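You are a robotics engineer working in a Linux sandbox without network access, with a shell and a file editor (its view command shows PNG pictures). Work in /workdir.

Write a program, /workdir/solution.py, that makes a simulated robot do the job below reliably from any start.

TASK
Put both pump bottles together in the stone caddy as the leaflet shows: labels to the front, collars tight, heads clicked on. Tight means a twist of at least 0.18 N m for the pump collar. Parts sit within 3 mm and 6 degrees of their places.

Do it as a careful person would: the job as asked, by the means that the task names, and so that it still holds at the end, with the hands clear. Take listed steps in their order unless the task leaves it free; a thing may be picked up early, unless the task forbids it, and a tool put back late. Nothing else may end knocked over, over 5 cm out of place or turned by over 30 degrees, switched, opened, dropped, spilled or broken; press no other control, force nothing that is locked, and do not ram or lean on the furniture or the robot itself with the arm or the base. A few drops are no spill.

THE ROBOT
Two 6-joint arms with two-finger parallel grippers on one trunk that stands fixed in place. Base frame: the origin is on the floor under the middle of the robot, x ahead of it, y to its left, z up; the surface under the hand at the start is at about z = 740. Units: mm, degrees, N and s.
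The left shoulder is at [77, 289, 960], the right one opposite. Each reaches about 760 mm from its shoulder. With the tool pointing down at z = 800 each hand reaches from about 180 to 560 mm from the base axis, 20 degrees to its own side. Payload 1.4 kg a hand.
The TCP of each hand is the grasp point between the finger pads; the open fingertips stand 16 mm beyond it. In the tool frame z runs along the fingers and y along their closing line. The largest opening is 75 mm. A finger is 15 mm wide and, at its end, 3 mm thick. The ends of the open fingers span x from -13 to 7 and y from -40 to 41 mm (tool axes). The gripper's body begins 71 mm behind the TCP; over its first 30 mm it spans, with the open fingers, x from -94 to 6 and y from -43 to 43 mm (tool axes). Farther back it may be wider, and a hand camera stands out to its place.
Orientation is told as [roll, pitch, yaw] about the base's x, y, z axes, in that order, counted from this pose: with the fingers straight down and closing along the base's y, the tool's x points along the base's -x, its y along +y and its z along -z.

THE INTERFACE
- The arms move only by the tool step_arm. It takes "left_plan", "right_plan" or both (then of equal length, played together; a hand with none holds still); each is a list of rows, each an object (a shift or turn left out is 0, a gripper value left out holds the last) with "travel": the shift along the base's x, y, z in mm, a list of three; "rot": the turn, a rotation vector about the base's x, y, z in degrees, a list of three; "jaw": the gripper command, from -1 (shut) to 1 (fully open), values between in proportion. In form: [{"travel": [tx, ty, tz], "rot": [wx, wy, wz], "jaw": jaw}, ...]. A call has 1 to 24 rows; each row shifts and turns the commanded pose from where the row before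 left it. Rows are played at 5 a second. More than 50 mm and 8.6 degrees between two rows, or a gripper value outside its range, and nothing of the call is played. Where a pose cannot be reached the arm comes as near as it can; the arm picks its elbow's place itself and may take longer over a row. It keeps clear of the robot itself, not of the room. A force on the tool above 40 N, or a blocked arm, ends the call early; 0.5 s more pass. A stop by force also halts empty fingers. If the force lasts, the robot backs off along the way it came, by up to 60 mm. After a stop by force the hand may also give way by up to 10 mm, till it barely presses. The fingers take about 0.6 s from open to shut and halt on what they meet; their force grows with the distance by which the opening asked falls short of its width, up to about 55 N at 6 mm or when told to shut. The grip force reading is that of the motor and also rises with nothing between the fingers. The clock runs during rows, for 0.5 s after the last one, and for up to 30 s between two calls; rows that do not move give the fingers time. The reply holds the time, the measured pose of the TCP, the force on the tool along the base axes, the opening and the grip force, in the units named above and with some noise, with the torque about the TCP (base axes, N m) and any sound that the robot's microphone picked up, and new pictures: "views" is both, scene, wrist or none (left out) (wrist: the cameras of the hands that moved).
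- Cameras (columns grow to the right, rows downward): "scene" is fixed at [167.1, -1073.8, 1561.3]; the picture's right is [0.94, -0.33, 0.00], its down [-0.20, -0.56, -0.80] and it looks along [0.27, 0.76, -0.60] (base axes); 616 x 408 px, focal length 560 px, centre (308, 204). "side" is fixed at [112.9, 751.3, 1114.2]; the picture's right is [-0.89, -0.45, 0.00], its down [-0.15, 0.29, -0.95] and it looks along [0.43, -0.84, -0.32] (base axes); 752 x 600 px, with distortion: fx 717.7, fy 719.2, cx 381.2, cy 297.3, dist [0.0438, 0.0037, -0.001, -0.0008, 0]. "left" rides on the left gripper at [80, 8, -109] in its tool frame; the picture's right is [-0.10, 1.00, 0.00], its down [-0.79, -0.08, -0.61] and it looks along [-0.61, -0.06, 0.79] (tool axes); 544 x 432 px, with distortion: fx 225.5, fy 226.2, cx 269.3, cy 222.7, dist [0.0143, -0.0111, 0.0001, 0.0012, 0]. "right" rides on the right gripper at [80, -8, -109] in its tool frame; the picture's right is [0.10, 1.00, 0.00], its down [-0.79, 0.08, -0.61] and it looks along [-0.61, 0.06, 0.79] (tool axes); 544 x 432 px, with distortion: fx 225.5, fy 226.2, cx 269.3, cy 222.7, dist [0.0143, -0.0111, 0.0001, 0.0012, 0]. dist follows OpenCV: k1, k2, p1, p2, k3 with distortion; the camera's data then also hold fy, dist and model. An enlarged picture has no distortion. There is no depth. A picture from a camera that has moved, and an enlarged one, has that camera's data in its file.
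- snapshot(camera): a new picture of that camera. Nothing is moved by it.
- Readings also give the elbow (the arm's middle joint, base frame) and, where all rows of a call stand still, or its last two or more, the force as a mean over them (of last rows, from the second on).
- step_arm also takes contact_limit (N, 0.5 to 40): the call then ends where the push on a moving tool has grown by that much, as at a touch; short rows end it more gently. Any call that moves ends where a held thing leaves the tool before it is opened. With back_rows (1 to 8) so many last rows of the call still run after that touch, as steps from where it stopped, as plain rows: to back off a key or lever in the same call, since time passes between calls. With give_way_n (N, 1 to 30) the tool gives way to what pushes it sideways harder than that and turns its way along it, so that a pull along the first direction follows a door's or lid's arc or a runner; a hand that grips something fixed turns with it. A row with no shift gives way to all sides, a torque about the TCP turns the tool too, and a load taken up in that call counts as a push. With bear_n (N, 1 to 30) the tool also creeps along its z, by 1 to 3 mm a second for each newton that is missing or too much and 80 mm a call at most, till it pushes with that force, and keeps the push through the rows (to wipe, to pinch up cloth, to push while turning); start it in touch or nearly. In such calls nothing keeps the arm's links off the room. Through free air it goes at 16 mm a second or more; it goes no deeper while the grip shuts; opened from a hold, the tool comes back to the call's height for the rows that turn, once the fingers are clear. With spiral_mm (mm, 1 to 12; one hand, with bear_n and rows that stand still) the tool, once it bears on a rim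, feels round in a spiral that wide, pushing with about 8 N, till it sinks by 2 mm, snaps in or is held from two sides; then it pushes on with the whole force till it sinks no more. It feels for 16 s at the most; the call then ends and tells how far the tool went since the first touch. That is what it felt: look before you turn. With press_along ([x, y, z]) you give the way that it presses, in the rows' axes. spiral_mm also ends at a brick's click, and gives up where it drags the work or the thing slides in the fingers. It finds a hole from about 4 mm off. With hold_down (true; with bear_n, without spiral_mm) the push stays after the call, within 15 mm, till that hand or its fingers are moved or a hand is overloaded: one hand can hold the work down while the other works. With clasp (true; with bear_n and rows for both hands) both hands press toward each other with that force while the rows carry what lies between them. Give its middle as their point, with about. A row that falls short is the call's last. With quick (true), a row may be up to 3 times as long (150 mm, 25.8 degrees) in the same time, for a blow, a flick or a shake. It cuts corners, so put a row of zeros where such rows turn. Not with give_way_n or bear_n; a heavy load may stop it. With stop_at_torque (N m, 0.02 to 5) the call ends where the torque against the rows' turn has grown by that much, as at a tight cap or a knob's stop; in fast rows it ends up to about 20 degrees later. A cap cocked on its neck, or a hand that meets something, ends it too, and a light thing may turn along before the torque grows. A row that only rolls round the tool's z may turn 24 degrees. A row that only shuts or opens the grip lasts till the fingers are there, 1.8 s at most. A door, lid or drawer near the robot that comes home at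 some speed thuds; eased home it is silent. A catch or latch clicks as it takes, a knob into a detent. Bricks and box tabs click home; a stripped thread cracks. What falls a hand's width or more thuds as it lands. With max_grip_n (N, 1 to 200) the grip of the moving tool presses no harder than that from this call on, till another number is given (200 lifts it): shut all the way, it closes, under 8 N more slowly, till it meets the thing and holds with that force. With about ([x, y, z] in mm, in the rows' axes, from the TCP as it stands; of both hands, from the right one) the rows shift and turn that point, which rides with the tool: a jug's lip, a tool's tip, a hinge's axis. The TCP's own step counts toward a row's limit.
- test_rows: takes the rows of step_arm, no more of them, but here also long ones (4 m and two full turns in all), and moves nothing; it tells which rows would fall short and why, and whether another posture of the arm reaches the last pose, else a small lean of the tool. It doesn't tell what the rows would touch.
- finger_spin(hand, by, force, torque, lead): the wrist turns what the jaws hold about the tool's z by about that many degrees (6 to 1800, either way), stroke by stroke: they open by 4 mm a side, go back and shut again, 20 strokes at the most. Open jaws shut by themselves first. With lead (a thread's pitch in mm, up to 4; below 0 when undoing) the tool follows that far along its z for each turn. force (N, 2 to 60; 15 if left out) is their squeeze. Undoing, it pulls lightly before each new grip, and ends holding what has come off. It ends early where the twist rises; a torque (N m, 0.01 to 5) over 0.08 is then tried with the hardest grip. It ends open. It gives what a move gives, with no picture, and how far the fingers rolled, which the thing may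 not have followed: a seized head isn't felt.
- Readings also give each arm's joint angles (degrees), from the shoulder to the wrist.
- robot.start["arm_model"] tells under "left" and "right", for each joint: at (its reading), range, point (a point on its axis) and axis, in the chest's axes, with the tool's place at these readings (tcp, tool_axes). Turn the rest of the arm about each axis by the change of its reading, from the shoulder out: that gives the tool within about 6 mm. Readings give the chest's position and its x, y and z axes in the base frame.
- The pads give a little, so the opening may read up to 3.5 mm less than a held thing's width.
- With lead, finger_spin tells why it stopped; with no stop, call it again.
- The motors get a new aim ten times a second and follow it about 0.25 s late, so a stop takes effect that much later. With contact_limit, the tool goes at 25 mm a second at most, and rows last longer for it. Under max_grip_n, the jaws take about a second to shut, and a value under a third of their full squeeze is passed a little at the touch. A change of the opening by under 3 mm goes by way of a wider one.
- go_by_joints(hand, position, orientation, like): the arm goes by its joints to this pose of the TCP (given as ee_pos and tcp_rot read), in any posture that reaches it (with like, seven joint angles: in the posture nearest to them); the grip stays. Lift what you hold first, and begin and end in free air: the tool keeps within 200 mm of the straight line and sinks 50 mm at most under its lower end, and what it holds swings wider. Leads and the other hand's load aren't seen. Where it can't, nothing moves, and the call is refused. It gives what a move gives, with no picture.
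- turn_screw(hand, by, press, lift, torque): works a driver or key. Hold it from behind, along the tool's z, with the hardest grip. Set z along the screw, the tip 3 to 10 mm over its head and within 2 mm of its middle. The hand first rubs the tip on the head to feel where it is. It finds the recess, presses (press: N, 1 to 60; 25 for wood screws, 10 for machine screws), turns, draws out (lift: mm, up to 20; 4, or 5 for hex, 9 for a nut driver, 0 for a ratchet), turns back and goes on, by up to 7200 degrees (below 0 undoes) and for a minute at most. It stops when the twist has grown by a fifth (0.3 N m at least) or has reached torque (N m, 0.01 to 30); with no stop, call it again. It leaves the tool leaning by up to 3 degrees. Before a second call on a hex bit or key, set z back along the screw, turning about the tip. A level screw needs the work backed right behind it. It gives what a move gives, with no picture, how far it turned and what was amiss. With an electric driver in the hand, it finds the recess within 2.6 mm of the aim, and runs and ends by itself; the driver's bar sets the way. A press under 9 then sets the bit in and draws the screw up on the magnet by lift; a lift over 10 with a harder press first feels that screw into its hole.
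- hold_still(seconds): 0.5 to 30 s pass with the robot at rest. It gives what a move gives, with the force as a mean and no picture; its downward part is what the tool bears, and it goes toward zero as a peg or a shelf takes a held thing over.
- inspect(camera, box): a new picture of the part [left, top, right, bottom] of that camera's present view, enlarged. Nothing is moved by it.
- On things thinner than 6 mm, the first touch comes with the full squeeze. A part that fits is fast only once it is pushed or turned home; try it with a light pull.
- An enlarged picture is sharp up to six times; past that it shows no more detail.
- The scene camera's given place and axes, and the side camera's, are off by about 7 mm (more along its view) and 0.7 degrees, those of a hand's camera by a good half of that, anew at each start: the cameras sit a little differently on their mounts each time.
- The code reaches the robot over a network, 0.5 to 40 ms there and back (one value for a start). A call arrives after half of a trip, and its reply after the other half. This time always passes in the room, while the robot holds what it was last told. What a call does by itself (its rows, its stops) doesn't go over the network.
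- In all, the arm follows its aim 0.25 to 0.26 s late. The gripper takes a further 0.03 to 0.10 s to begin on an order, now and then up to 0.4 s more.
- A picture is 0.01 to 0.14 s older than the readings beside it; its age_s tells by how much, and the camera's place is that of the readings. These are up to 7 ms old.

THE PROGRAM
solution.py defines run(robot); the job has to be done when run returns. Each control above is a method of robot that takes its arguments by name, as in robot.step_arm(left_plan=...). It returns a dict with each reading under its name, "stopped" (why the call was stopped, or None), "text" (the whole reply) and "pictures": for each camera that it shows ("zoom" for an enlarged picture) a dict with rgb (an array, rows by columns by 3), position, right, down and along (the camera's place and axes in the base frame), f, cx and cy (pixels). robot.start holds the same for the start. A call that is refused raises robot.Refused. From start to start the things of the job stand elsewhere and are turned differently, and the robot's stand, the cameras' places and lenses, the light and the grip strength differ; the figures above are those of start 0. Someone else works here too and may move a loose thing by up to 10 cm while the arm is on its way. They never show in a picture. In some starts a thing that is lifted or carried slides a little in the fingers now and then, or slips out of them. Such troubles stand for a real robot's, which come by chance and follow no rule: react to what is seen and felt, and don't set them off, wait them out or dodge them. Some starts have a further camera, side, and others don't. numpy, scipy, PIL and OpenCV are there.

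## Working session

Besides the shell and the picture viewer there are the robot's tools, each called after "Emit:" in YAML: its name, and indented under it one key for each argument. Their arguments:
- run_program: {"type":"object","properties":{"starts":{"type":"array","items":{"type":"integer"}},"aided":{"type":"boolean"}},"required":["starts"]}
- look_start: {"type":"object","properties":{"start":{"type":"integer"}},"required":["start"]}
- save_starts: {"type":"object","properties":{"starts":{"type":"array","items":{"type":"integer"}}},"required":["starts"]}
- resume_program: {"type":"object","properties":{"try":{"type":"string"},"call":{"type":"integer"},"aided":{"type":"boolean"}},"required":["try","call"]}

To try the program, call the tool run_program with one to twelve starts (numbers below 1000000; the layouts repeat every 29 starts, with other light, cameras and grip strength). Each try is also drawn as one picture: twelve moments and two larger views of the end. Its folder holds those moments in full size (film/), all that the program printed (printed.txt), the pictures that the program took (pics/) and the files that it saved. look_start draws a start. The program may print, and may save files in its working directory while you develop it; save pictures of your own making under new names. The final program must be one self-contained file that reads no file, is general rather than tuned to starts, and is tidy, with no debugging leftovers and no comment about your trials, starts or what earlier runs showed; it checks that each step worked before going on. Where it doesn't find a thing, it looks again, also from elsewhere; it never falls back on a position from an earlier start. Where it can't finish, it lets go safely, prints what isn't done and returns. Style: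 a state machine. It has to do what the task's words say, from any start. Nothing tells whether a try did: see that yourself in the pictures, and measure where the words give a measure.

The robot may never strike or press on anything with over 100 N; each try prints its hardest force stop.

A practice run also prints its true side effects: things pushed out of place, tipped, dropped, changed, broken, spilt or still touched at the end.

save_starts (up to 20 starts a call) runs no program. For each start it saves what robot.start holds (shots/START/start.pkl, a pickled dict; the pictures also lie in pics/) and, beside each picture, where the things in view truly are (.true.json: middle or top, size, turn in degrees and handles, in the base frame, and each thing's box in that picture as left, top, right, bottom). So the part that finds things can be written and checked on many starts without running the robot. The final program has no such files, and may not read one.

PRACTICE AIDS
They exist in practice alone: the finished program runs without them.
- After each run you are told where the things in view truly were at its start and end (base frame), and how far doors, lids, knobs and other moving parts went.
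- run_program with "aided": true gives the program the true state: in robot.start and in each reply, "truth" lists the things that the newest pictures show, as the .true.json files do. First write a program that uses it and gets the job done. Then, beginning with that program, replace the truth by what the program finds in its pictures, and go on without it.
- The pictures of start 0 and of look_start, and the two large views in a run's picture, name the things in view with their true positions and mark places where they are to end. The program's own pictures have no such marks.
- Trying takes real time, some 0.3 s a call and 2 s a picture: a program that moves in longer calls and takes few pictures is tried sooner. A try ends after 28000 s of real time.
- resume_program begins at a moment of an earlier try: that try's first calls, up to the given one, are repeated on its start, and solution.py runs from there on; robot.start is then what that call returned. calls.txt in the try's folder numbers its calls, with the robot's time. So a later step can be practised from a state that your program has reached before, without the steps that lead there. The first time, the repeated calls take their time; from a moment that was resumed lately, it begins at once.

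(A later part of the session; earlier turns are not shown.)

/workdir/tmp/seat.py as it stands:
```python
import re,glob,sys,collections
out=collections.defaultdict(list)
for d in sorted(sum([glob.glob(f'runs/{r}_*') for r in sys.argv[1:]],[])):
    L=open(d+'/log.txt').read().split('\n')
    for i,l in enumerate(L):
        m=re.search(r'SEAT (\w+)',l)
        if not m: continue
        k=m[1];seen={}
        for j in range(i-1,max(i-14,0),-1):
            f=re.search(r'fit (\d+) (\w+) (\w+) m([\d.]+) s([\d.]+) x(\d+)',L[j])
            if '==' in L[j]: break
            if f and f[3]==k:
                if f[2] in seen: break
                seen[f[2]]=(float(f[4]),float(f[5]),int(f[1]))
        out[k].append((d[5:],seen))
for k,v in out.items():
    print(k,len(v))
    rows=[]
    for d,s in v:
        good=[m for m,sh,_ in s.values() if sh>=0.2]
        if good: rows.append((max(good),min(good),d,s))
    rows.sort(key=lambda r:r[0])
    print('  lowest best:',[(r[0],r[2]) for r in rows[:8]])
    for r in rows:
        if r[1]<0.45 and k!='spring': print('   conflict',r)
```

```bash
cd /workdir && sed -n '150,267p' src/40_belief.py; cat dev/trace.py | head -90
```

```text
        turn = Rotation.from_euler("xyz", reply[self.name + "_tcp_rot"], degrees=True).as_matrix()
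        return pose(turn, reply[self.name + "_ee_pos"]) @ TOOL_DOWN

    def follow(self, read):
        """Takes a new reading of the tool; what was learnt about the old posture alone fades."""
        joints = inverse(inv(self.shoulder) @ read)
        keep = math.exp(-norm(joints - self.joints) / WOBBLE_RANGE)
        self.linkage.bend(joints)
        self.wobble.local = screw(keep * unscrew(self.wobble.local))
        self.wobble.fade(keep)
        self.wobble.loosen(WOBBLE * math.sqrt(1 - keep * keep))

    def tool_at(self, joints):
        return self.base.pose @ forward(joints + self.linkage.offsets) @ (self.wobble.local @ self.tool.local)

    def joints_for(self, tools):
        return inverse(inv(self.base.pose) @ tools @ inv(self.wobble.local @ self.tool.local)) - self.linkage.offsets

    def leeway(self, joints):
        """Degrees left to the nearest joint limit; a nearly straight elbow counts by the reach that is left."""
        bend = elbow_bend(joints)
        wrist = WRIST_STOP - joints[..., 3] - max(self.linkage.offsets[3] + 2.5, self.overbend) * stop_gain(joints)
        reach = np.minimum(0.0196 * bend ** 2 - 1, 0.44 * bend)
        return np.min([np.minimum(joints - LOWEST, HIGHEST - joints).min(-1), wrist, reach], axis=0)

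    def feel_stop(self):
        """A wrist that stays well behind its aim, not far from its stop, is taken to have met it."""
        overbend = (WRIST_STOP - self.joints[3]) / stop_gain(self.joints)
        if self.aim[3] - self.joints[3] > 2.5 and overbend < 9:
            self.overbend = max(self.overbend, overbend + 1)

    def lag(self):
        """How far the tool is from where it is aimed."""
        return norm((forward(self.joints) - forward(self.aim))[:3, 3])

    def outlines(self):
        """The shapes of the hand with their poses."""
        tool = self.tool.pose
        fingers = [(shape, tool @ shift(y=side * self.gap / 2)) for side, shape in FINGER_SHAPES.items()]
        return [(GRIPPER_SHAPE, tool), *fingers]

    def berth(self, joints):
        """The room round the hand that the robot does not let its other arm enter, as an obstacle."""
        return self.tool_at(joints), [post(105, -235, 80)]

    def link_balls(self, joints):
        chain = links(joints + self.linkage.offsets)
        return np.concatenate([place_balls(self.base.pose @ link, balls) for link, balls in zip(chain, LINK_BALLS)], -2)

    def balls(self, joints, gap, cargo=None):
        balls = hand_balls(round(gap))
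        if cargo:
            balls = np.vstack([balls, place_balls(cargo.local, cargo.balls)])
        return np.concatenate([place_balls(self.tool_at(joints), balls), self.link_balls(joints)], -2)


class Thing(Frame):
    """A thing of the job. Its origin is at its foot, z is its axis and -y its front.

    trust counts the looks that found it against those that did not. fronts are the turns about its axis
    at which its lettered side may yet be.
    """

    def __init__(self, belief, kind):
        super().__init__(belief, None, np.eye(4), np.zeros(6))
        self.kind, self.shape, self.blocks = kind, SHAPES[kind], BLOCKS[kind]
        self.trust, self.fronts = 0, [0]
        balls = []
        for block in self.blocks:
            half = min(block.half_x, block.half_y)
            radius = block.corner + math.hypot(half - block.corner, block.half_y - block.corner)
            levels = np.linspace(block.foot, block.top, 3 + int((block.top - block.foot) / max(radius, 10)))
            along = np.linspace(half - block.half_x, block.half_x - half, round(block.half_x / half))
            balls += [(x, block.y, z, radius) for z in levels[1:-1] for x in along]
        self.balls = np.array(balls)

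    @property
    def middle(self):
        return apply(self.pose, self.shape.middle)

    @property
    def is_read(self):
        return len(self.fronts) == 1

    def put(self, parent, local, spread):
        """Forgets where the thing was. The spread is along and about the room's axes, at its middle."""
        self.parent, self.local = parent, local
        self.fade(0)
        self.unsettle(spread)

    def lay(self, placed, spread, turn):
        """The thing rests in this pose, within a spread of its place and of its turn."""
        rocking = ROCKING.get(self.kind, 0.3)
        self.put(None, placed, (spread, spread, 0.2 + rocking / 3, rocking, rocking, turn))

    def settled(self):
        """The way of resting that is nearest to the present attitude, and the attitude that goes with it."""
        rolls = spin(Z, np.arange(0, 360, ROLL_STEPS.get(self.kind, 1)))
        downs = apply(pose(self.pose) @ rolls, unit(RESTS[self.kind]))
        roll, way = np.unravel_index(downs[..., 2].argmin(), downs.shape[:2])
        return RESTS[self.kind][way], pose(swing(downs[roll, way], -UP) @ self.pose[:3, :3])

    def turn_frame(self, degrees):
        """Turns the frame about the axis without moving the thing."""
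        carry, covariance = carried(spin(Z, degrees)), self.belief.covariance
        self.local = self.local @ spin(Z, degrees)
        covariance[self.block] = carry @ covariance[self.block]
        covariance[:, self.block] = covariance[:, self.block] @ carry.T

    def unsettle(self, spread):
        self.loosen(spread, shift(*self.middle))

    def stir(self, spread, turn):
        """Adds doubt about the place and the turn of a thing on the table."""
        rocking = min(ROCKING.get(self.kind, 0), 2 * turn)
        self.unsettle((spread, spread, 0, rocking, rocking, turn))


def _traced(name):
    f=getattr(Job,name)
    def g(self,*a):
        if name!='take_stock': log('==',name)
        if name in('choose','insert','tighten','recover','press','grasp'): _os.makedirs('st',exist_ok=True);dump_state(self,f'st/{DEV.calls}_{name}.pkl')
        try: r=f(self,*a)
        except Exception as e: log('SETBACK',name,str(e)[:200]);raise
        if r and r.__name__ in('approach',) or name=='carry' and r.__name__=='carry':
            m=self.move
            if m.goal is not None: log('MOVE',m.thing.kind,self.side,m.arm.name,'hold',HOLDS[m.thing.kind].index(m.hold),'cost',m.cost,'final',m.final,'lean',angle(m.grip[:3,2],-UP)*np.sign(-m.grip[2,0]),'from',m.thing.middle.round(),'to',m.goal[:2,3].round(),'pick',m.arm.joints_for(m.thing.pose@m.grip).round())
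        if name in('confirm','tighten'): t=self.stacks[self.side][-1];log('SEAT',t.kind,unscrew(t.local),'tilt',angle(t.local[:3,2],UP),t in self.fast)
        if name in('survey','search','recover') and not self.views: log('KNOWN',dict(self.scene.missing()),*[f'{t.kind[:3]}{t.middle[:2].astype(int)}t{t.trust}'+('?' if len(t.fronts)>1 else '') for t in self.scene.known() if not t.parent])
        return r
    g.__name__=name;setattr(Job,name,g)
for _n in 'begin take_stock peer survey search choose approach grasp carry set_down insert press confirm tighten recover review finish'.split(): _traced(_n)
_guesses=Finder.guesses
def _g(self,picture,wide,tone,blob,*a):
    r=_guesses(self,picture,wide,tone,blob,*a);log('  blob',wide.camera.name,tone,wide.on_level(np.argwhere(blob).mean(0)[::-1],750)[:2].round(),blob.sum(),[(x.kind,int(x.value),int(angle(x.placed[:3,2],UP))) for x in r]);return r
Finder.guesses=_g
_sight=Eyes.sight
def _s(self,picture,thing):
    r=_sight(self,picture,thing)
    if r and thing.kind in BOTTLES and thing.parent in self.scene.pockets.values():
        v=[Finder.is_lettered(self,picture,thing,t) for t in (0,90,180,270)]
        if v!=[None]*4: log('  LETTERS',thing.kind,picture.camera.name,str(v),'WRONG' if v[0] is False or any(v[1:]) else '')
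    return r
Eyes.sight=_s
def run(robot):
    import traceback
    job=Job(Spy(robot))
    try: job.run()
    except Exception: log(traceback.format_exc());print(traceback.format_exc()[-300:])
```

```bash
cd /workdir && mkdir -p old/v12 && cp src/*.py old/v12/ && rm -rf runs/0[0-3]*_start*/pics runs/0[0-3]*_start*/ov runs/0[0-3]*_start*/st; du -sh runs; dev/B
```

```text
12G	runs
2857 lines
```

Emit:
run_program:
  starts: [3001,4000,4001,4002,4003,4004,4005,4006,4007,4008,4009,4010]

```text
start 3001: the program ran to its end; ended at 796 s after 619 calls; force stops 0; side effects: none; picture: runs/049_start3001/film.png
truly, at the start (base frame, mm): stone caddy middle [534.0, -132.0, 756.0], turned 121.0 degrees; hand wash bottle middle [451.0, 47.0, 794.0], turned -61.0 degrees; pump barrel middle [473.0, -348.0, 751.0], turned -165.0 degrees; pump spring middle [477.0, -495.0, 753.0], turned 44.0 degrees; pump piston middle [314.0, -168.0, 764.0], turned 25.0 degrees; dish soap bottle middle [616.0, 57.0, 794.0], turned -145.0 degrees; pump barrel middle [383.0, -461.0, 751.0], turned -91.0 degrees; pump spring middle [390.0, -358.0, 753.0], turned 35.0 degrees; pump piston middle [430.0, -558.0, 764.0], turned 106.0 degrees; pump collar middle [361.0, -79.0, 755.0], turned -119.0 degrees; pump head middle [467.0, 167.0, 752.0], turned -33.0 degrees; pump collar middle [350.0, 137.0, 755.0], turned -86.0 degrees; pump head middle [361.0, 241.0, 752.0], turned -69.0 degrees; pump stand middle [572.0, -365.0, 778.0], turned -90.0 degrees
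truly, at the end (base frame, mm): stone caddy middle [534.0, -132.0, 756.0], turned 121.0 degrees; hand wash bottle middle [561.0, -177.0, 802.0], turned 119.0 degrees; pump barrel middle [561.0, -177.0, 815.0], turned 124.0 degrees; pump spring middle [508.0, -89.0, 843.0], turned 131.0 degrees; pump piston middle [561.0, -177.0, 880.0], turned -39.0 degrees; dish soap bottle middle [507.0, -88.0, 802.0], turned 119.0 degrees; pump barrel middle [508.0, -87.0, 815.0], turned 43.0 degrees; pump spring middle [560.0, -175.0, 843.0], turned 132.0 degrees; pump piston middle [508.0, -87.0, 880.0], turned -149.0 degrees; pump collar middle [561.0, -177.0, 858.0], turned -160.0 degrees; pump head middle [517.0, -82.0, 906.0], turned 120.0 degrees; pump collar middle [507.0, -88.0, 858.0], turned -97.0 degrees; pump head middle [570.0, -171.0, 906.0], turned 121.0 degrees; pump stand middle [572.0, -365.0, 778.0], turned -90.0 degrees
Both pump bottles are put together.

start 4000: the program ran to its end; ended at 840 s after 673 calls; force stops 0; side effects: none; picture: runs/049_start4000/film.png
truly, at the start (base frame, mm): stone caddy middle [468.0, -22.0, 756.0], turned 90.0 degrees; hand wash bottle middle [591.0, 236.0, 794.0], turned -80.0 degrees; pump barrel middle [674.0, -185.0, 752.0], turned 134.0 degrees; pump spring middle [459.0, -156.0, 753.0], turned -171.0 degrees; pump piston middle [572.0, 19.0, 764.0], turned 31.0 degrees; dish soap bottle middle [701.0, 224.0, 794.0], turned -90.0 degrees; pump barrel middle [509.0, -451.0, 752.0], turned -118.0 degrees; pump spring middle [326.0, -303.0, 753.0], turned 80.0 degrees; pump piston middle [653.0, -311.0, 764.0], turned 162.0 degrees; pump collar middle [477.0, 189.0, 755.0], turned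 -112.0 degrees; pump head middle [390.0, 295.0, 752.0], turned -80.0 degrees; pump collar middle [361.0, 151.0, 755.0], turned -75.0 degrees; pump head middle [421.0, 424.0, 752.0], turned 3.0 degrees; pump stand middle [572.0, -215.0, 778.0], turned -90.0 degrees
truly, at the end (base frame, mm): stone caddy middle [468.0, -22.0, 756.0], turned 90.0 degrees; hand wash bottle middle [468.0, -73.0, 802.0], turned 89.0 degrees; pump barrel middle [468.0, -74.0, 815.0], turned 82.0 degrees; pump spring middle [467.0, 32.0, 843.0], turned -146.0 degrees; pump piston middle [467.0, 30.0, 880.0], turned -15.0 degrees; dish soap bottle middle [467.0, 31.0, 802.0], turned 89.0 degrees; pump barrel middle [467.0, 30.0, 815.0], turned 59.0 degrees; pump spring middle [467.0, -74.0, 843.0], turned 134.0 degrees; pump piston middle [468.0, -74.0, 880.0], turned -101.0 degrees; pump collar middle [467.0, 31.0, 858.0], turned 138.0 degrees; pump head middle [479.0, -73.0, 906.0], turned 91.0 degrees; pump collar middle [468.0, -73.0, 858.0], turned -69.0 degrees; pump head middle [478.0, 30.0, 906.0], turned 90.0 degrees; pump stand middle [572.0, -216.0, 778.0], turned -90.0 degrees
Both pump bottles are put together.

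start 4001: the program ran to its end; ended at 788 s after 631 calls; force stops 0; side effects: none; picture: runs/049_start4001/film.png
truly, at the start (base frame, mm): stone caddy middle [510.0, -114.0, 756.0], turned -76.0 degrees; hand wash bottle middle [594.0, 79.0, 794.0], turned -79.0 degrees; pump barrel middle [331.0, -572.0, 752.0], turned 2.0 degrees; pump spring middle [347.0, -86.0, 753.0], turned -77.0 degrees; pump piston middle [616.0, -215.0, 764.0], turned 11.0 degrees; dish soap bottle middle [529.0, 167.0, 794.0], turned -108.0 degrees; pump barrel middle [346.0, -222.0, 752.0], turned 156.0 degrees; pump spring middle [399.0, -381.0, 753.0], turned -9.0 degrees; pump piston middle [762.0, -388.0, 764.0], turned -152.0 degrees; pump collar middle [319.0, -8.0, 755.0], turned -88.0 degrees; pump head middle [426.0, 143.0, 752.0], turned -118.0 degrees; pump collar middle [328.0, 94.0, 755.0], turned 61.0 degrees; pump head middle [401.0, 268.0, 752.0], turned -63.0 degrees; pump stand middle [572.0, -365.0, 778.0], turned -90.0 degrees
truly, at the end (base frame, mm): stone caddy middle [510.0, -114.0, 756.0], turned -76.0 degrees; hand wash bottle middle [498.0, -64.0, 802.0], turned -77.0 degrees; pump barrel middle [498.0, -64.0, 815.0], turned 51.0 degrees; pump spring middle [525.0, -166.0, 843.0], turned -135.0 degrees; pump piston middle [524.0, -165.0, 880.0], turned -56.0 degrees; dish soap bottle middle [523.0, -165.0, 802.0], turned -77.0 degrees; pump barrel middle [524.0, -165.0, 815.0], turned 52.0 degrees; pump spring middle [499.0, -64.0, 843.0], turned 69.0 degrees; pump piston middle [499.0, -64.0, 880.0], turned 157.0 degrees; pump collar middle [523.0, -165.0, 858.0], turned -109.0 degrees; pump head middle [514.0, -167.0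, 906.0], turned -76.0 degrees; pump collar middle [498.0, -64.0, 858.0], turned 74.0 degrees; pump head middle [488.0, -67.0, 906.0], turned -75.0 degrees; pump stand middle [570.0, -365.0, 778.0], turned -90.0 degrees
Both pump bottles are put together.

start 4002: the program ran to its end; ended at 689 s after 551 calls; force stops 0; side effects: none; picture: runs/049_start4002/film.png
truly, at the start (base frame, mm): stone caddy middle [503.0, -45.0, 756.0], turned -111.0 degrees; hand wash bottle middle [620.0, 161.0, 794.0], turned -94.0 degrees; pump barrel middle [330.0, -395.0, 751.0], turned -19.0 degrees; pump spring middle [547.0, -380.0, 753.0], turned 36.0 degrees; pump piston middle [497.0, -222.0, 764.0], turned 51.0 degrees; dish soap bottle middle [575.0, 246.0, 794.0], turned -108.0 degrees; pump barrel middle [344.0, -174.0, 752.0], turned 158.0 degrees; pump spring middle [696.0, -201.0, 753.0], turned -99.0 degrees; pump piston middle [694.0, -71.0, 764.0], turned 157.0 degrees; pump collar middle [323.0, 46.0, 755.0], turned -71.0 degrees; pump head middle [487.0, 177.0, 752.0], turned 162.0 degrees; pump collar middle [380.0, 134.0, 755.0], turned -58.0 degrees; pump head middle [388.0, 331.0, 752.0], turned -85.0 degrees; pump stand middle [572.0, -265.0, 778.0], turned -90.0 degrees
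truly, at the end (base frame, mm): stone caddy middle [503.0, -45.0, 756.0], turned -111.0 degrees; hand wash bottle middle [522.0, 3.0, 802.0], turned -112.0 degrees; pump barrel middle [521.0, 3.0, 815.0], turned 98.0 degrees; pump spring middle [521.0, 4.0, 843.0], turned 11.0 degrees; pump piston middle [522.0, 3.0, 880.0], turned 53.0 degrees; dish soap bottle middle [485.0, -94.0, 802.0], turned -113.0 degrees; pump barrel middle [485.0, -94.0, 815.0], turned 67.0 degrees; pump spring middle [484.0, -95.0, 843.0], turned -27.0 degrees; pump piston middle [485.0, -94.0, 880.0], turned 77.0 degrees; pump collar middle [522.0, 3.0, 858.0], turned -34.0 degrees; pump head middle [475.0, -90.0, 906.0], turned -111.0 degrees; pump collar middle [485.0, -94.0, 858.0], turned -112.0 degrees; pump head middle [512.0, 7.0, 906.0], turned -110.0 degrees; pump stand middle [572.0, -265.0, 778.0], turned -90.0 degrees
Both pump bottles are put together.

start 4003: the program ran to its end; ended at 780 s after 640 calls; force stops 0; side effects: none; picture: runs/049_start4003/film.png
truly, at the start (base frame, mm): stone caddy middle [570.0, -203.0, 756.0], turned -25.0 degrees; hand wash bottle middle [532.0, 21.0, 794.0], turned -113.0 degrees; pump barrel middle [714.0, -546.0, 752.0], turned 27.0 degrees; pump spring middle [499.0, -538.0, 753.0], turned 172.0 degrees; pump piston middle [401.0, -444.0, 764.0], turned -16.0 degrees; dish soap bottle middle [558.0, 150.0, 794.0], turned -90.0 degrees; pump barrel middle [394.0, -223.0, 752.0], turned -24.0 degrees; pump spring middle [397.0, -572.0, 753.0], turned -63.0 degrees; pump piston middle [567.0, -642.0, 764.0], turned 4.0 degrees; pump collar middle [416.0, -25.0, 755.0], turned -73.0 degrees; pump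 head middle [453.0, 141.0, 752.0], turned -102.0 degrees; pump collar middle [454.0, 72.0, 755.0], turned -74.0 degrees; pump head middle [562.0, 219.0, 752.0], turned -74.0 degrees; pump stand middle [622.0, -415.0, 778.0], turned -90.0 degrees
truly, at the end (base frame, mm): stone caddy middle [570.0, -203.0, 756.0], turned -24.0 degrees; hand wash bottle middle [522.0, -181.0, 802.0], turned -27.0 degrees; pump barrel middle [522.0, -181.0, 815.0], turned 37.0 degrees; pump spring middle [523.0, -183.0, 843.0], turned -103.0 degrees; pump piston middle [618.0, -224.0, 880.0], turned 63.0 degrees; dish soap bottle middle [617.0, -224.0, 802.0], turned -26.0 degrees; pump barrel middle [617.0, -225.0, 815.0], turned 65.0 degrees; pump spring middle [617.0, -225.0, 843.0], turned -109.0 degrees; pump piston middle [522.0, -181.0, 880.0], turned -14.0 degrees; pump collar middle [522.0, -181.0, 858.0], turned -80.0 degrees; pump head middle [518.0, -191.0, 906.0], turned -24.0 degrees; pump collar middle [617.0, -224.0, 858.0], turned -68.0 degrees; pump head middle [613.0, -234.0, 906.0], turned -24.0 degrees
Both pump bottles are put together.

start 4004: the program ran to its end; ended at 721 s after 586 calls; force stops 0; side effects: none; picture: runs/049_start4004/film.png
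truly, at the start (base frame, mm): stone caddy middle [521.0, -40.0, 756.0], turned -95.0 degrees; hand wash bottle middle [498.0, 115.0, 794.0], turned -58.0 degrees; pump barrel middle [509.0, -424.0, 752.0], turned 115.0 degrees; pump spring middle [317.0, -153.0, 753.0], turned -68.0 degrees; pump piston middle [499.0, -197.0, 764.0], turned -121.0 degrees; dish soap bottle middle [645.0, 193.0, 794.0], turned -63.0 degrees; pump barrel middle [395.0, -159.0, 751.0], turned -14.0 degrees; pump spring middle [617.0, 3.0, 753.0], turned 69.0 degrees; pump piston middle [671.0, -201.0, 764.0], turned -8.0 degrees; pump collar middle [321.0, 49.0, 755.0], turned -84.0 degrees; pump head middle [410.0, 271.0, 752.0], turned 163.0 degrees; pump collar middle [349.0, 183.0, 755.0], turned -100.0 degrees; pump head middle [537.0, 350.0, 752.0], turned -55.0 degrees; pump stand middle [572.0, -265.0, 778.0], turned -90.0 degrees
truly, at the end (base frame, mm): stone caddy middle [521.0, -40.0, 756.0], turned -95.0 degrees; hand wash bottle middle [525.0, 12.0, 802.0], turned -96.0 degrees; pump barrel middle [516.0, -92.0, 815.0], turned 61.0 degrees; pump spring middle [525.0, 13.0, 843.0], turned -9.0 degrees; pump piston middle [526.0, 12.0, 880.0], turned -175.0 degrees; dish soap bottle middle [516.0, -92.0, 802.0], turned -96.0 degrees; pump barrel middle [526.0, 12.0, 815.0], turned 85.0 degrees; pump spring middle [517.0, -91.0, 843.0], turned 93.0 degrees; pump piston middle [517.0, -91.0, 880.0], turned -36.0 degrees; pump collar middle [516.0, -92.0, 858.0], turned -52.0 degrees; pump head middle [506.0, -91.0, 906.0], turned -95.0 degrees; pump collar middle [525.0, 12.0, 858.0], turned -108.0 degrees; pump head middle [515.0, 13.0, 906.0], turned -95.0 degrees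; pump stand middle [572.0, -265.0, 778.0], turned -90.0 degrees
Both pump bottles are put together.

start 4005: the program ran to its end; ended at 704 s after 583 calls; force stops 0; side effects: none; picture: runs/049_start4005/film.png
truly, at the start (base frame, mm): stone caddy middle [436.0, -164.0, 756.0], turned -100.0 degrees; hand wash bottle middle [540.0, 73.0, 794.0], turned -48.0 degrees; pump barrel middle [704.0, -369.0, 752.0], turned 164.0 degrees; pump spring middle [398.0, -343.0, 753.0], turned 76.0 degrees; pump piston middle [556.0, -578.0, 764.0], turned 12.0 degrees; dish soap bottle middle [583.0, 197.0, 794.0], turned -106.0 degrees; pump barrel middle [353.0, -462.0, 751.0], turned 18.0 degrees; pump spring middle [291.0, -450.0, 753.0], turned -45.0 degrees; pump piston middle [347.0, -345.0, 764.0], turned -124.0 degrees; pump collar middle [398.0, -10.0, 755.0], turned -117.0 degrees; pump head middle [327.0, 97.0, 752.0], turned -51.0 degrees; pump collar middle [422.0, 69.0, 755.0], turned -59.0 degrees; pump head middle [350.0, 211.0, 752.0], turned -81.0 degrees; pump stand middle [572.0, -365.0, 778.0], turned -90.0 degrees
truly, at the end (base frame, mm): stone caddy middle [436.0, -164.0, 756.0], turned -100.0 degrees; hand wash bottle middle [445.0, -113.0, 802.0], turned -102.0 degrees; pump barrel middle [427.0, -215.0, 815.0], turned 49.0 degrees; pump spring middle [444.0, -114.0, 843.0], turned 138.0 degrees; pump piston middle [427.0, -215.0, 880.0], turned -10.0 degrees; dish soap bottle middle [427.0, -215.0, 802.0], turned -102.0 degrees; pump barrel middle [445.0, -113.0, 815.0], turned 58.0 degrees; pump spring middle [428.0, -214.0, 843.0], turned 45.0 degrees; pump piston middle [445.0, -113.0, 880.0], turned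 -149.0 degrees; pump collar middle [445.0, -113.0, 858.0], turned -112.0 degrees; pump head middle [434.0, -111.0, 906.0], turned -100.0 degrees; pump collar middle [427.0, -215.0, 858.0], turned -144.0 degrees; pump head middle [417.0, -214.0, 906.0], turned -99.0 degrees; pump stand middle [572.0, -365.0, 778.0], turned -90.0 degrees
Both pump bottles are put together.

start 4006: the program ran to its end; ended at 858 s after 710 calls; force stops 0; side effects: none; picture: runs/049_start4006/film.png
truly, at the start (base frame, mm): stone caddy middle [581.0, 34.0, 756.0], turned 9.0 degrees; hand wash bottle middle [604.0, 161.0, 794.0], turned -51.0 degrees; pump barrel middle [346.0, -279.0, 753.0], turned -69.0 degrees; pump spring middle [446.0, -7.0, 753.0], turned 123.0 degrees; pump piston middle [569.0, -388.0, 764.0], turned -22.0 degrees; dish soap bottle middle [664.0, 295.0, 794.0], turned -113.0 degrees; pump barrel middle [574.0, -148.0, 752.0], turned -34.0 degrees; pump spring middle [398.0, 11.0, 753.0], turned 81.0 degrees; pump piston middle [414.0, -152.0, 764.0], turned -177.0 degrees; pump collar middle [488.0, 213.0, 755.0], turned 12.0 degrees; pump head middle [546.0, 296.0, 752.0], turned -126.0 degrees; pump collar middle [407.0, 152.0, 755.0], turned -14.0 degrees; pump head middle [425.0, 356.0, 752.0], turned -111.0 degrees; pump stand middle [622.0, -215.0, 778.0], turned -90.0 degrees
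truly, at the end (base frame, mm): stone caddy middle [581.0, 34.0, 756.0], turned 9.0 degrees; hand wash bottle middle [529.0, 25.0, 802.0], turned 8.0 degrees; pump barrel middle [632.0, 43.0, 815.0], turned 31.0 degrees; pump piston middle [529.0, 26.0, 880.0], turned -24.0 degrees; dish soap bottle middle [632.0, 42.0, 802.0], turned 8.0 degrees; pump barrel middle [529.0, 26.0, 815.0], turned 107.0 degrees; pump piston middle [632.0, 43.0, 880.0], turned 139.0 degrees; pump collar middle [632.0, 42.0, 858.0], turned 0.0 degrees; pump head middle [531.0, 16.0, 906.0], turned 9.0 degrees; pump collar middle [529.0, 25.0, 858.0], turned -99.0 degrees; pump head middle [634.0, 32.0, 906.0], turned 9.0 degrees
Setback in approach: the collar is not where it was.
Both pump bottles are put together.

start 4007: the program ran to its end; ended at 748 s after 605 calls; force stops 0; side effects: none; picture: runs/049_start4007/film.png
truly, at the start (base frame, mm): stone caddy middle [550.0, -92.0, 756.0], turned -70.0 degrees; hand wash bottle middle [492.0, 79.0, 794.0], turned 7.0 degrees; pump barrel middle [608.0, -444.0, 752.0], turned 49.0 degrees; pump spring middle [481.0, -345.0, 753.0], turned 129.0 degrees; pump piston middle [408.0, -219.0, 764.0], turned -96.0 degrees; dish soap bottle middle [668.0, 198.0, 794.0], turned 111.0 degrees; pump barrel middle [407.0, -159.0, 752.0], turned 117.0 degrees; pump spring middle [662.0, -137.0, 753.0], turned 104.0 degrees; pump piston middle [365.0, -402.0, 764.0], turned 44.0 degrees; pump collar middle [381.0, -43.0, 755.0], turned 155.0 degrees; pump head middle [494.0, 185.0, 752.0], turned -60.0 degrees; pump collar middle [412.0, 124.0, 755.0], turned 112.0 degrees; pump head middle [447.0, 315.0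, 752.0], turned -112.0 degrees; pump stand middle [622.0, -315.0, 778.0], turned -90.0 degrees
truly, at the end (base frame, mm): stone caddy middle [550.0, -92.0, 756.0], turned -70.0 degrees; hand wash bottle middle [533.0, -43.0, 802.0], turned -71.0 degrees; pump barrel middle [569.0, -141.0, 815.0], turned 55.0 degrees; pump spring middle [568.0, -142.0, 843.0], turned 53.0 degrees; pump piston middle [533.0, -43.0, 880.0], turned -130.0 degrees; dish soap bottle middle [568.0, -141.0, 802.0], turned -70.0 degrees; pump barrel middle [533.0, -43.0, 815.0], turned 168.0 degrees; pump spring middle [533.0, -44.0, 843.0], turned 69.0 degrees; pump piston middle [569.0, -141.0, 880.0], turned 1.0 degrees; pump collar middle [533.0, -43.0, 858.0], turned -179.0 degrees; pump head middle [559.0, -145.0, 906.0], turned -70.0 degrees; pump collar middle [568.0, -141.0, 858.0], turned 34.0 degrees; pump head middle [523.0, -47.0, 906.0], turned -70.0 degrees
Both pump bottles are put together.

start 4008: the program ran to its end; ended at 787 s after 653 calls; force stops 0; side effects: none; picture: runs/049_start4008/film.png
truly, at the start (base frame, mm): stone caddy middle [490.0, -134.0, 756.0], turned -170.0 degrees; hand wash bottle middle [502.0, 54.0, 794.0], turned 103.0 degrees; pump barrel middle [791.0, -299.0, 752.0], turned 52.0 degrees; pump spring middle [519.0, -447.0, 753.0], turned -13.0 degrees; pump piston middle [414.0, -443.0, 764.0], turned -76.0 degrees; dish soap bottle middle [733.0, 151.0, 794.0], turned -107.0 degrees; pump barrel middle [417.0, -517.0, 751.0], turned 29.0 degrees; pump spring middle [404.0, 8.0, 753.0], turned 42.0 degrees; pump piston middle [655.0, -102.0, 764.0], turned 11.0 degrees; pump collar middle [431.0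, 62.0, 755.0], turned 14.0 degrees; pump head middle [590.0, 248.0, 752.0], turned -66.0 degrees; pump collar middle [522.0, 160.0, 755.0], turned -95.0 degrees; pump head middle [385.0, 243.0, 752.0], turned -106.0 degrees; pump stand middle [622.0, -315.0, 778.0], turned -90.0 degrees
truly, at the end (base frame, mm): stone caddy middle [490.0, -134.0, 756.0], turned -170.0 degrees; hand wash bottle middle [541.0, -125.0, 802.0], turned -171.0 degrees; pump barrel middle [439.0, -143.0, 815.0], turned 8.0 degrees; pump spring middle [440.0, -143.0, 843.0], turned 21.0 degrees; pump piston middle [541.0, -125.0, 880.0], turned -111.0 degrees; dish soap bottle middle [439.0, -143.0, 802.0], turned -171.0 degrees; pump barrel middle [541.0, -125.0, 815.0], turned 60.0 degrees; pump spring middle [540.0, -124.0, 843.0], turned 83.0 degrees; pump piston middle [439.0, -143.0, 880.0], turned -91.0 degrees; pump collar middle [541.0, -125.0, 858.0], turned -36.0 degrees; pump head middle [539.0, -114.0, 906.0], turned -169.0 degrees; pump collar middle [439.0, -143.0, 858.0], turned -159.0 degrees; pump head middle [438.0, -132.0, 906.0], turned -171.0 degrees; pump stand middle [616.0, -317.0, 778.0], turned -90.0 degrees
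Both pump bottles are put together.

start 4009: the program ran to its end; ended at 855 s after 697 calls; force stops 0; side effects: none; picture: runs/049_start4009/film.png
truly, at the start (base frame, mm): stone caddy middle [509.0, -169.0, 756.0], turned 80.0 degrees; hand wash bottle middle [533.0, 81.0, 794.0], turned -89.0 degrees; pump barrel middle [711.0, -344.0, 752.0], turned -10.0 degrees; pump spring middle [354.0, -362.0, 753.0], turned -109.0 degrees; pump piston middle [512.0, -520.0, 764.0], turned -93.0 degrees; dish soap bottle middle [606.0, 48.0, 794.0], turned -103.0 degrees; pump barrel middle [576.0, -526.0, 752.0], turned -9.0 degrees; pump spring middle [479.0, -329.0, 753.0], turned 130.0 degrees; pump piston middle [723.0, -219.0, 764.0], turned -164.0 degrees; pump collar middle [472.0, -8.0, 755.0], turned -40.0 degrees; pump head middle [367.0, 167.0, 752.0], turned 11.0 degrees; pump collar middle [405.0, 32.0, 755.0], turned -89.0 degrees; pump head middle [536.0, 176.0, 752.0], turned -116.0 degrees; pump stand middle [622.0, -365.0, 778.0], turned -90.0 degrees
truly, at the end (base frame, mm): stone caddy middle [509.0, -169.0, 756.0], turned 80.0 degrees; hand wash bottle middle [500.0, -220.0, 802.0], turned 78.0 degrees; pump barrel middle [518.0, -119.0, 815.0], turned 78.0 degrees; pump spring middle [517.0, -119.0, 843.0], turned -101.0 degrees; pump piston middle [518.0, -119.0, 880.0], turned -26.0 degrees; dish soap bottle middle [518.0, -119.0, 802.0], turned 79.0 degrees; pump barrel middle [500.0, -220.0, 815.0], turned 136.0 degrees; pump spring middle [500.0, -221.0, 843.0], turned -96.0 degrees; pump piston middle [500.0, -220.0, 880.0], turned 105.0 degrees; pump collar middle [500.0, -220.0, 858.0], turned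 -85.0 degrees; pump head middle [528.0, -120.0, 906.0], turned 79.0 degrees; pump collar middle [518.0, -119.0, 858.0], turned -100.0 degrees; pump head middle [510.0, -222.0, 906.0], turned 79.0 degrees; pump stand middle [616.0, -365.0, 778.0], turned -90.0 degrees
Both pump bottles are put together.

start 4010: the program ran to its end; ended at 754 s after 619 calls; force stops 0; side effects: none; picture: runs/049_start4010/film.png
truly, at the start (base frame, mm): stone caddy middle [466.0, -25.0, 756.0], turned 172.0 degrees; hand wash bottle middle [521.0, 123.0, 794.0], turned -59.0 degrees; pump barrel middle [443.0, -374.0, 751.0], turned 57.0 degrees; pump spring middle [451.0, -182.0, 753.0], turned 83.0 degrees; pump piston middle [575.0, -158.0, 764.0], turned 86.0 degrees; dish soap bottle middle [572.0, 242.0, 794.0], turned -110.0 degrees; pump barrel middle [335.0, -335.0, 751.0], turned 152.0 degrees; pump spring middle [507.0, -165.0, 753.0], turned -143.0 degrees; pump piston middle [317.0, -227.0, 764.0], turned -19.0 degrees; pump collar middle [333.0, 92.0, 755.0], turned -64.0 degrees; pump head middle [430.0, 216.0, 752.0], turned 120.0 degrees; pump collar middle [343.0, 170.0, 755.0], turned -59.0 degrees; pump head middle [344.0, 331.0, 752.0], turned -123.0 degrees; pump stand middle [572.0, -265.0, 778.0], turned -90.0 degrees
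truly, at the end (base frame, mm): stone caddy middle [466.0, -25.0, 756.0], turned 172.0 degrees; hand wash bottle middle [518.0, -32.0, 802.0], turned 171.0 degrees; pump piston middle [415.0, -18.0, 880.0], turned 82.0 degrees; dish soap bottle middle [415.0, -18.0, 802.0], turned 171.0 degrees; pump piston middle [518.0, -32.0, 880.0], turned 37.0 degrees; pump collar middle [415.0, -18.0, 858.0], turned -117.0 degrees; pump head middle [519.0, -22.0, 906.0], turned 172.0 degrees; pump collar middle [518.0, -32.0, 858.0], turned -82.0 degrees; pump head middle [416.0, -7.0, 906.0], turned 172.0 degrees; pump stand middle [572.0, -265.0, 778.0], turned -90.0 degrees
Setback in carry: the left arm was stopped: stopped in row 13 (left hand): the held thing left the tool; the commanded pose is now the measured one.
Both pump bottles are put together.
```

```bash
cd /workdir && python tmp/seat.py 049 | tail -20; python tmp/tight.py 049 | tail -30; cat tmp/tight.py
```

```text
amber 12
  lowest best: [(0.85, '049_start4005'), (0.91, '049_start3001'), (0.91, '049_start4001'), (0.91, '049_start4002'), (0.91, '049_start4007'), (0.92, '049_start4003'), (0.92, '049_start4009'), (0.93, '049_start4004')]
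green 12
  lowest best: [(0.87, '049_start4004'), (0.88, '049_start4005'), (0.89, '049_start4000'), (0.89, '049_start4006'), (0.91, '049_start4001'), (0.91, '049_start4007'), (0.91, '049_start4008'), (0.91, '049_start4009')]
barrel 24
  lowest best: [(0.87, '049_start3001'), (0.87, '049_start4007'), (0.9, '049_start4009'), (0.92, '049_start4000'), (0.92, '049_start4003'), (0.93, '049_start4003'), (0.93, '049_start4007'), (0.94, '049_start4005')]
spring 24
  lowest best: []
piston 24
  lowest best: [(0.97, '049_start4008'), (0.97, '049_start4009'), (0.99, '049_start4000'), (0.99, '049_start4000'), (0.99, '049_start4002'), (0.99, '049_start4002'), (0.99, '049_start4004'), (0.99, '049_start4006')]
collar 48
  lowest best: [(0.9, '049_start4004'), (0.9, '049_start4009'), (0.92, '049_start4006'), (0.92, '049_start4007'), (0.93, '049_start4003'), (0.93, '049_start4005'), (0.94, '049_start4001'), (0.95, '049_start4000')]
head 24
  lowest best: [(0.93, '049_start4002'), (0.96, '049_start4006'), (0.98, '049_start4003'), (0.98, '049_start4007'), (0.98, '049_start4008'), (0.99, '049_start4001'), (0.99, '049_start4004'), (0.99, '049_start4005')]
[(4, 2), (5, 13), (6, 5), (7, 1), (8, 2), (9, 1)]
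24 [95.1, 95.3, 95.4] 95.6 [95.7, 95.8, 95.8, 95.9, 96.0]

import re,glob,sys,collections
C=collections.Counter();H=[];odd=[]
for d in sum((sorted(glob.glob(f'runs/{r}_start*/log.txt')) for r in sys.argv[1:]),[]):
    cur=None
    for l in open(d):
        if '== tighten' in l: cur=[]
        if cur is None: continue
        m=re.search(r"(\d+) rows.*stop_at_torque': ([\d.]+)",l)
        if m:
            s=re.search(r'stopped in row (\d+)',l);cur.append((float(m.group(2)),int(s.group(1)) if s else None,int(m.group(1))))
        m=re.search(r'SEAT collar \[(.*?)\]',l)
        if m:
            H.append(float(m.group(1).split()[2]));C[cur[-1][1]]+=1
            if sum(c[1] is not None for c in cur)!=2 or cur[-1][1]>9: odd.append((d[5:-8],[c for c in cur if c[1] or c[0]>0.3]))
            cur=None
print(sorted(C.items()));H.sort();print(len(H),H[:3],H[len(H)//2],H[-5:]);print(*odd,sep='\n')
```

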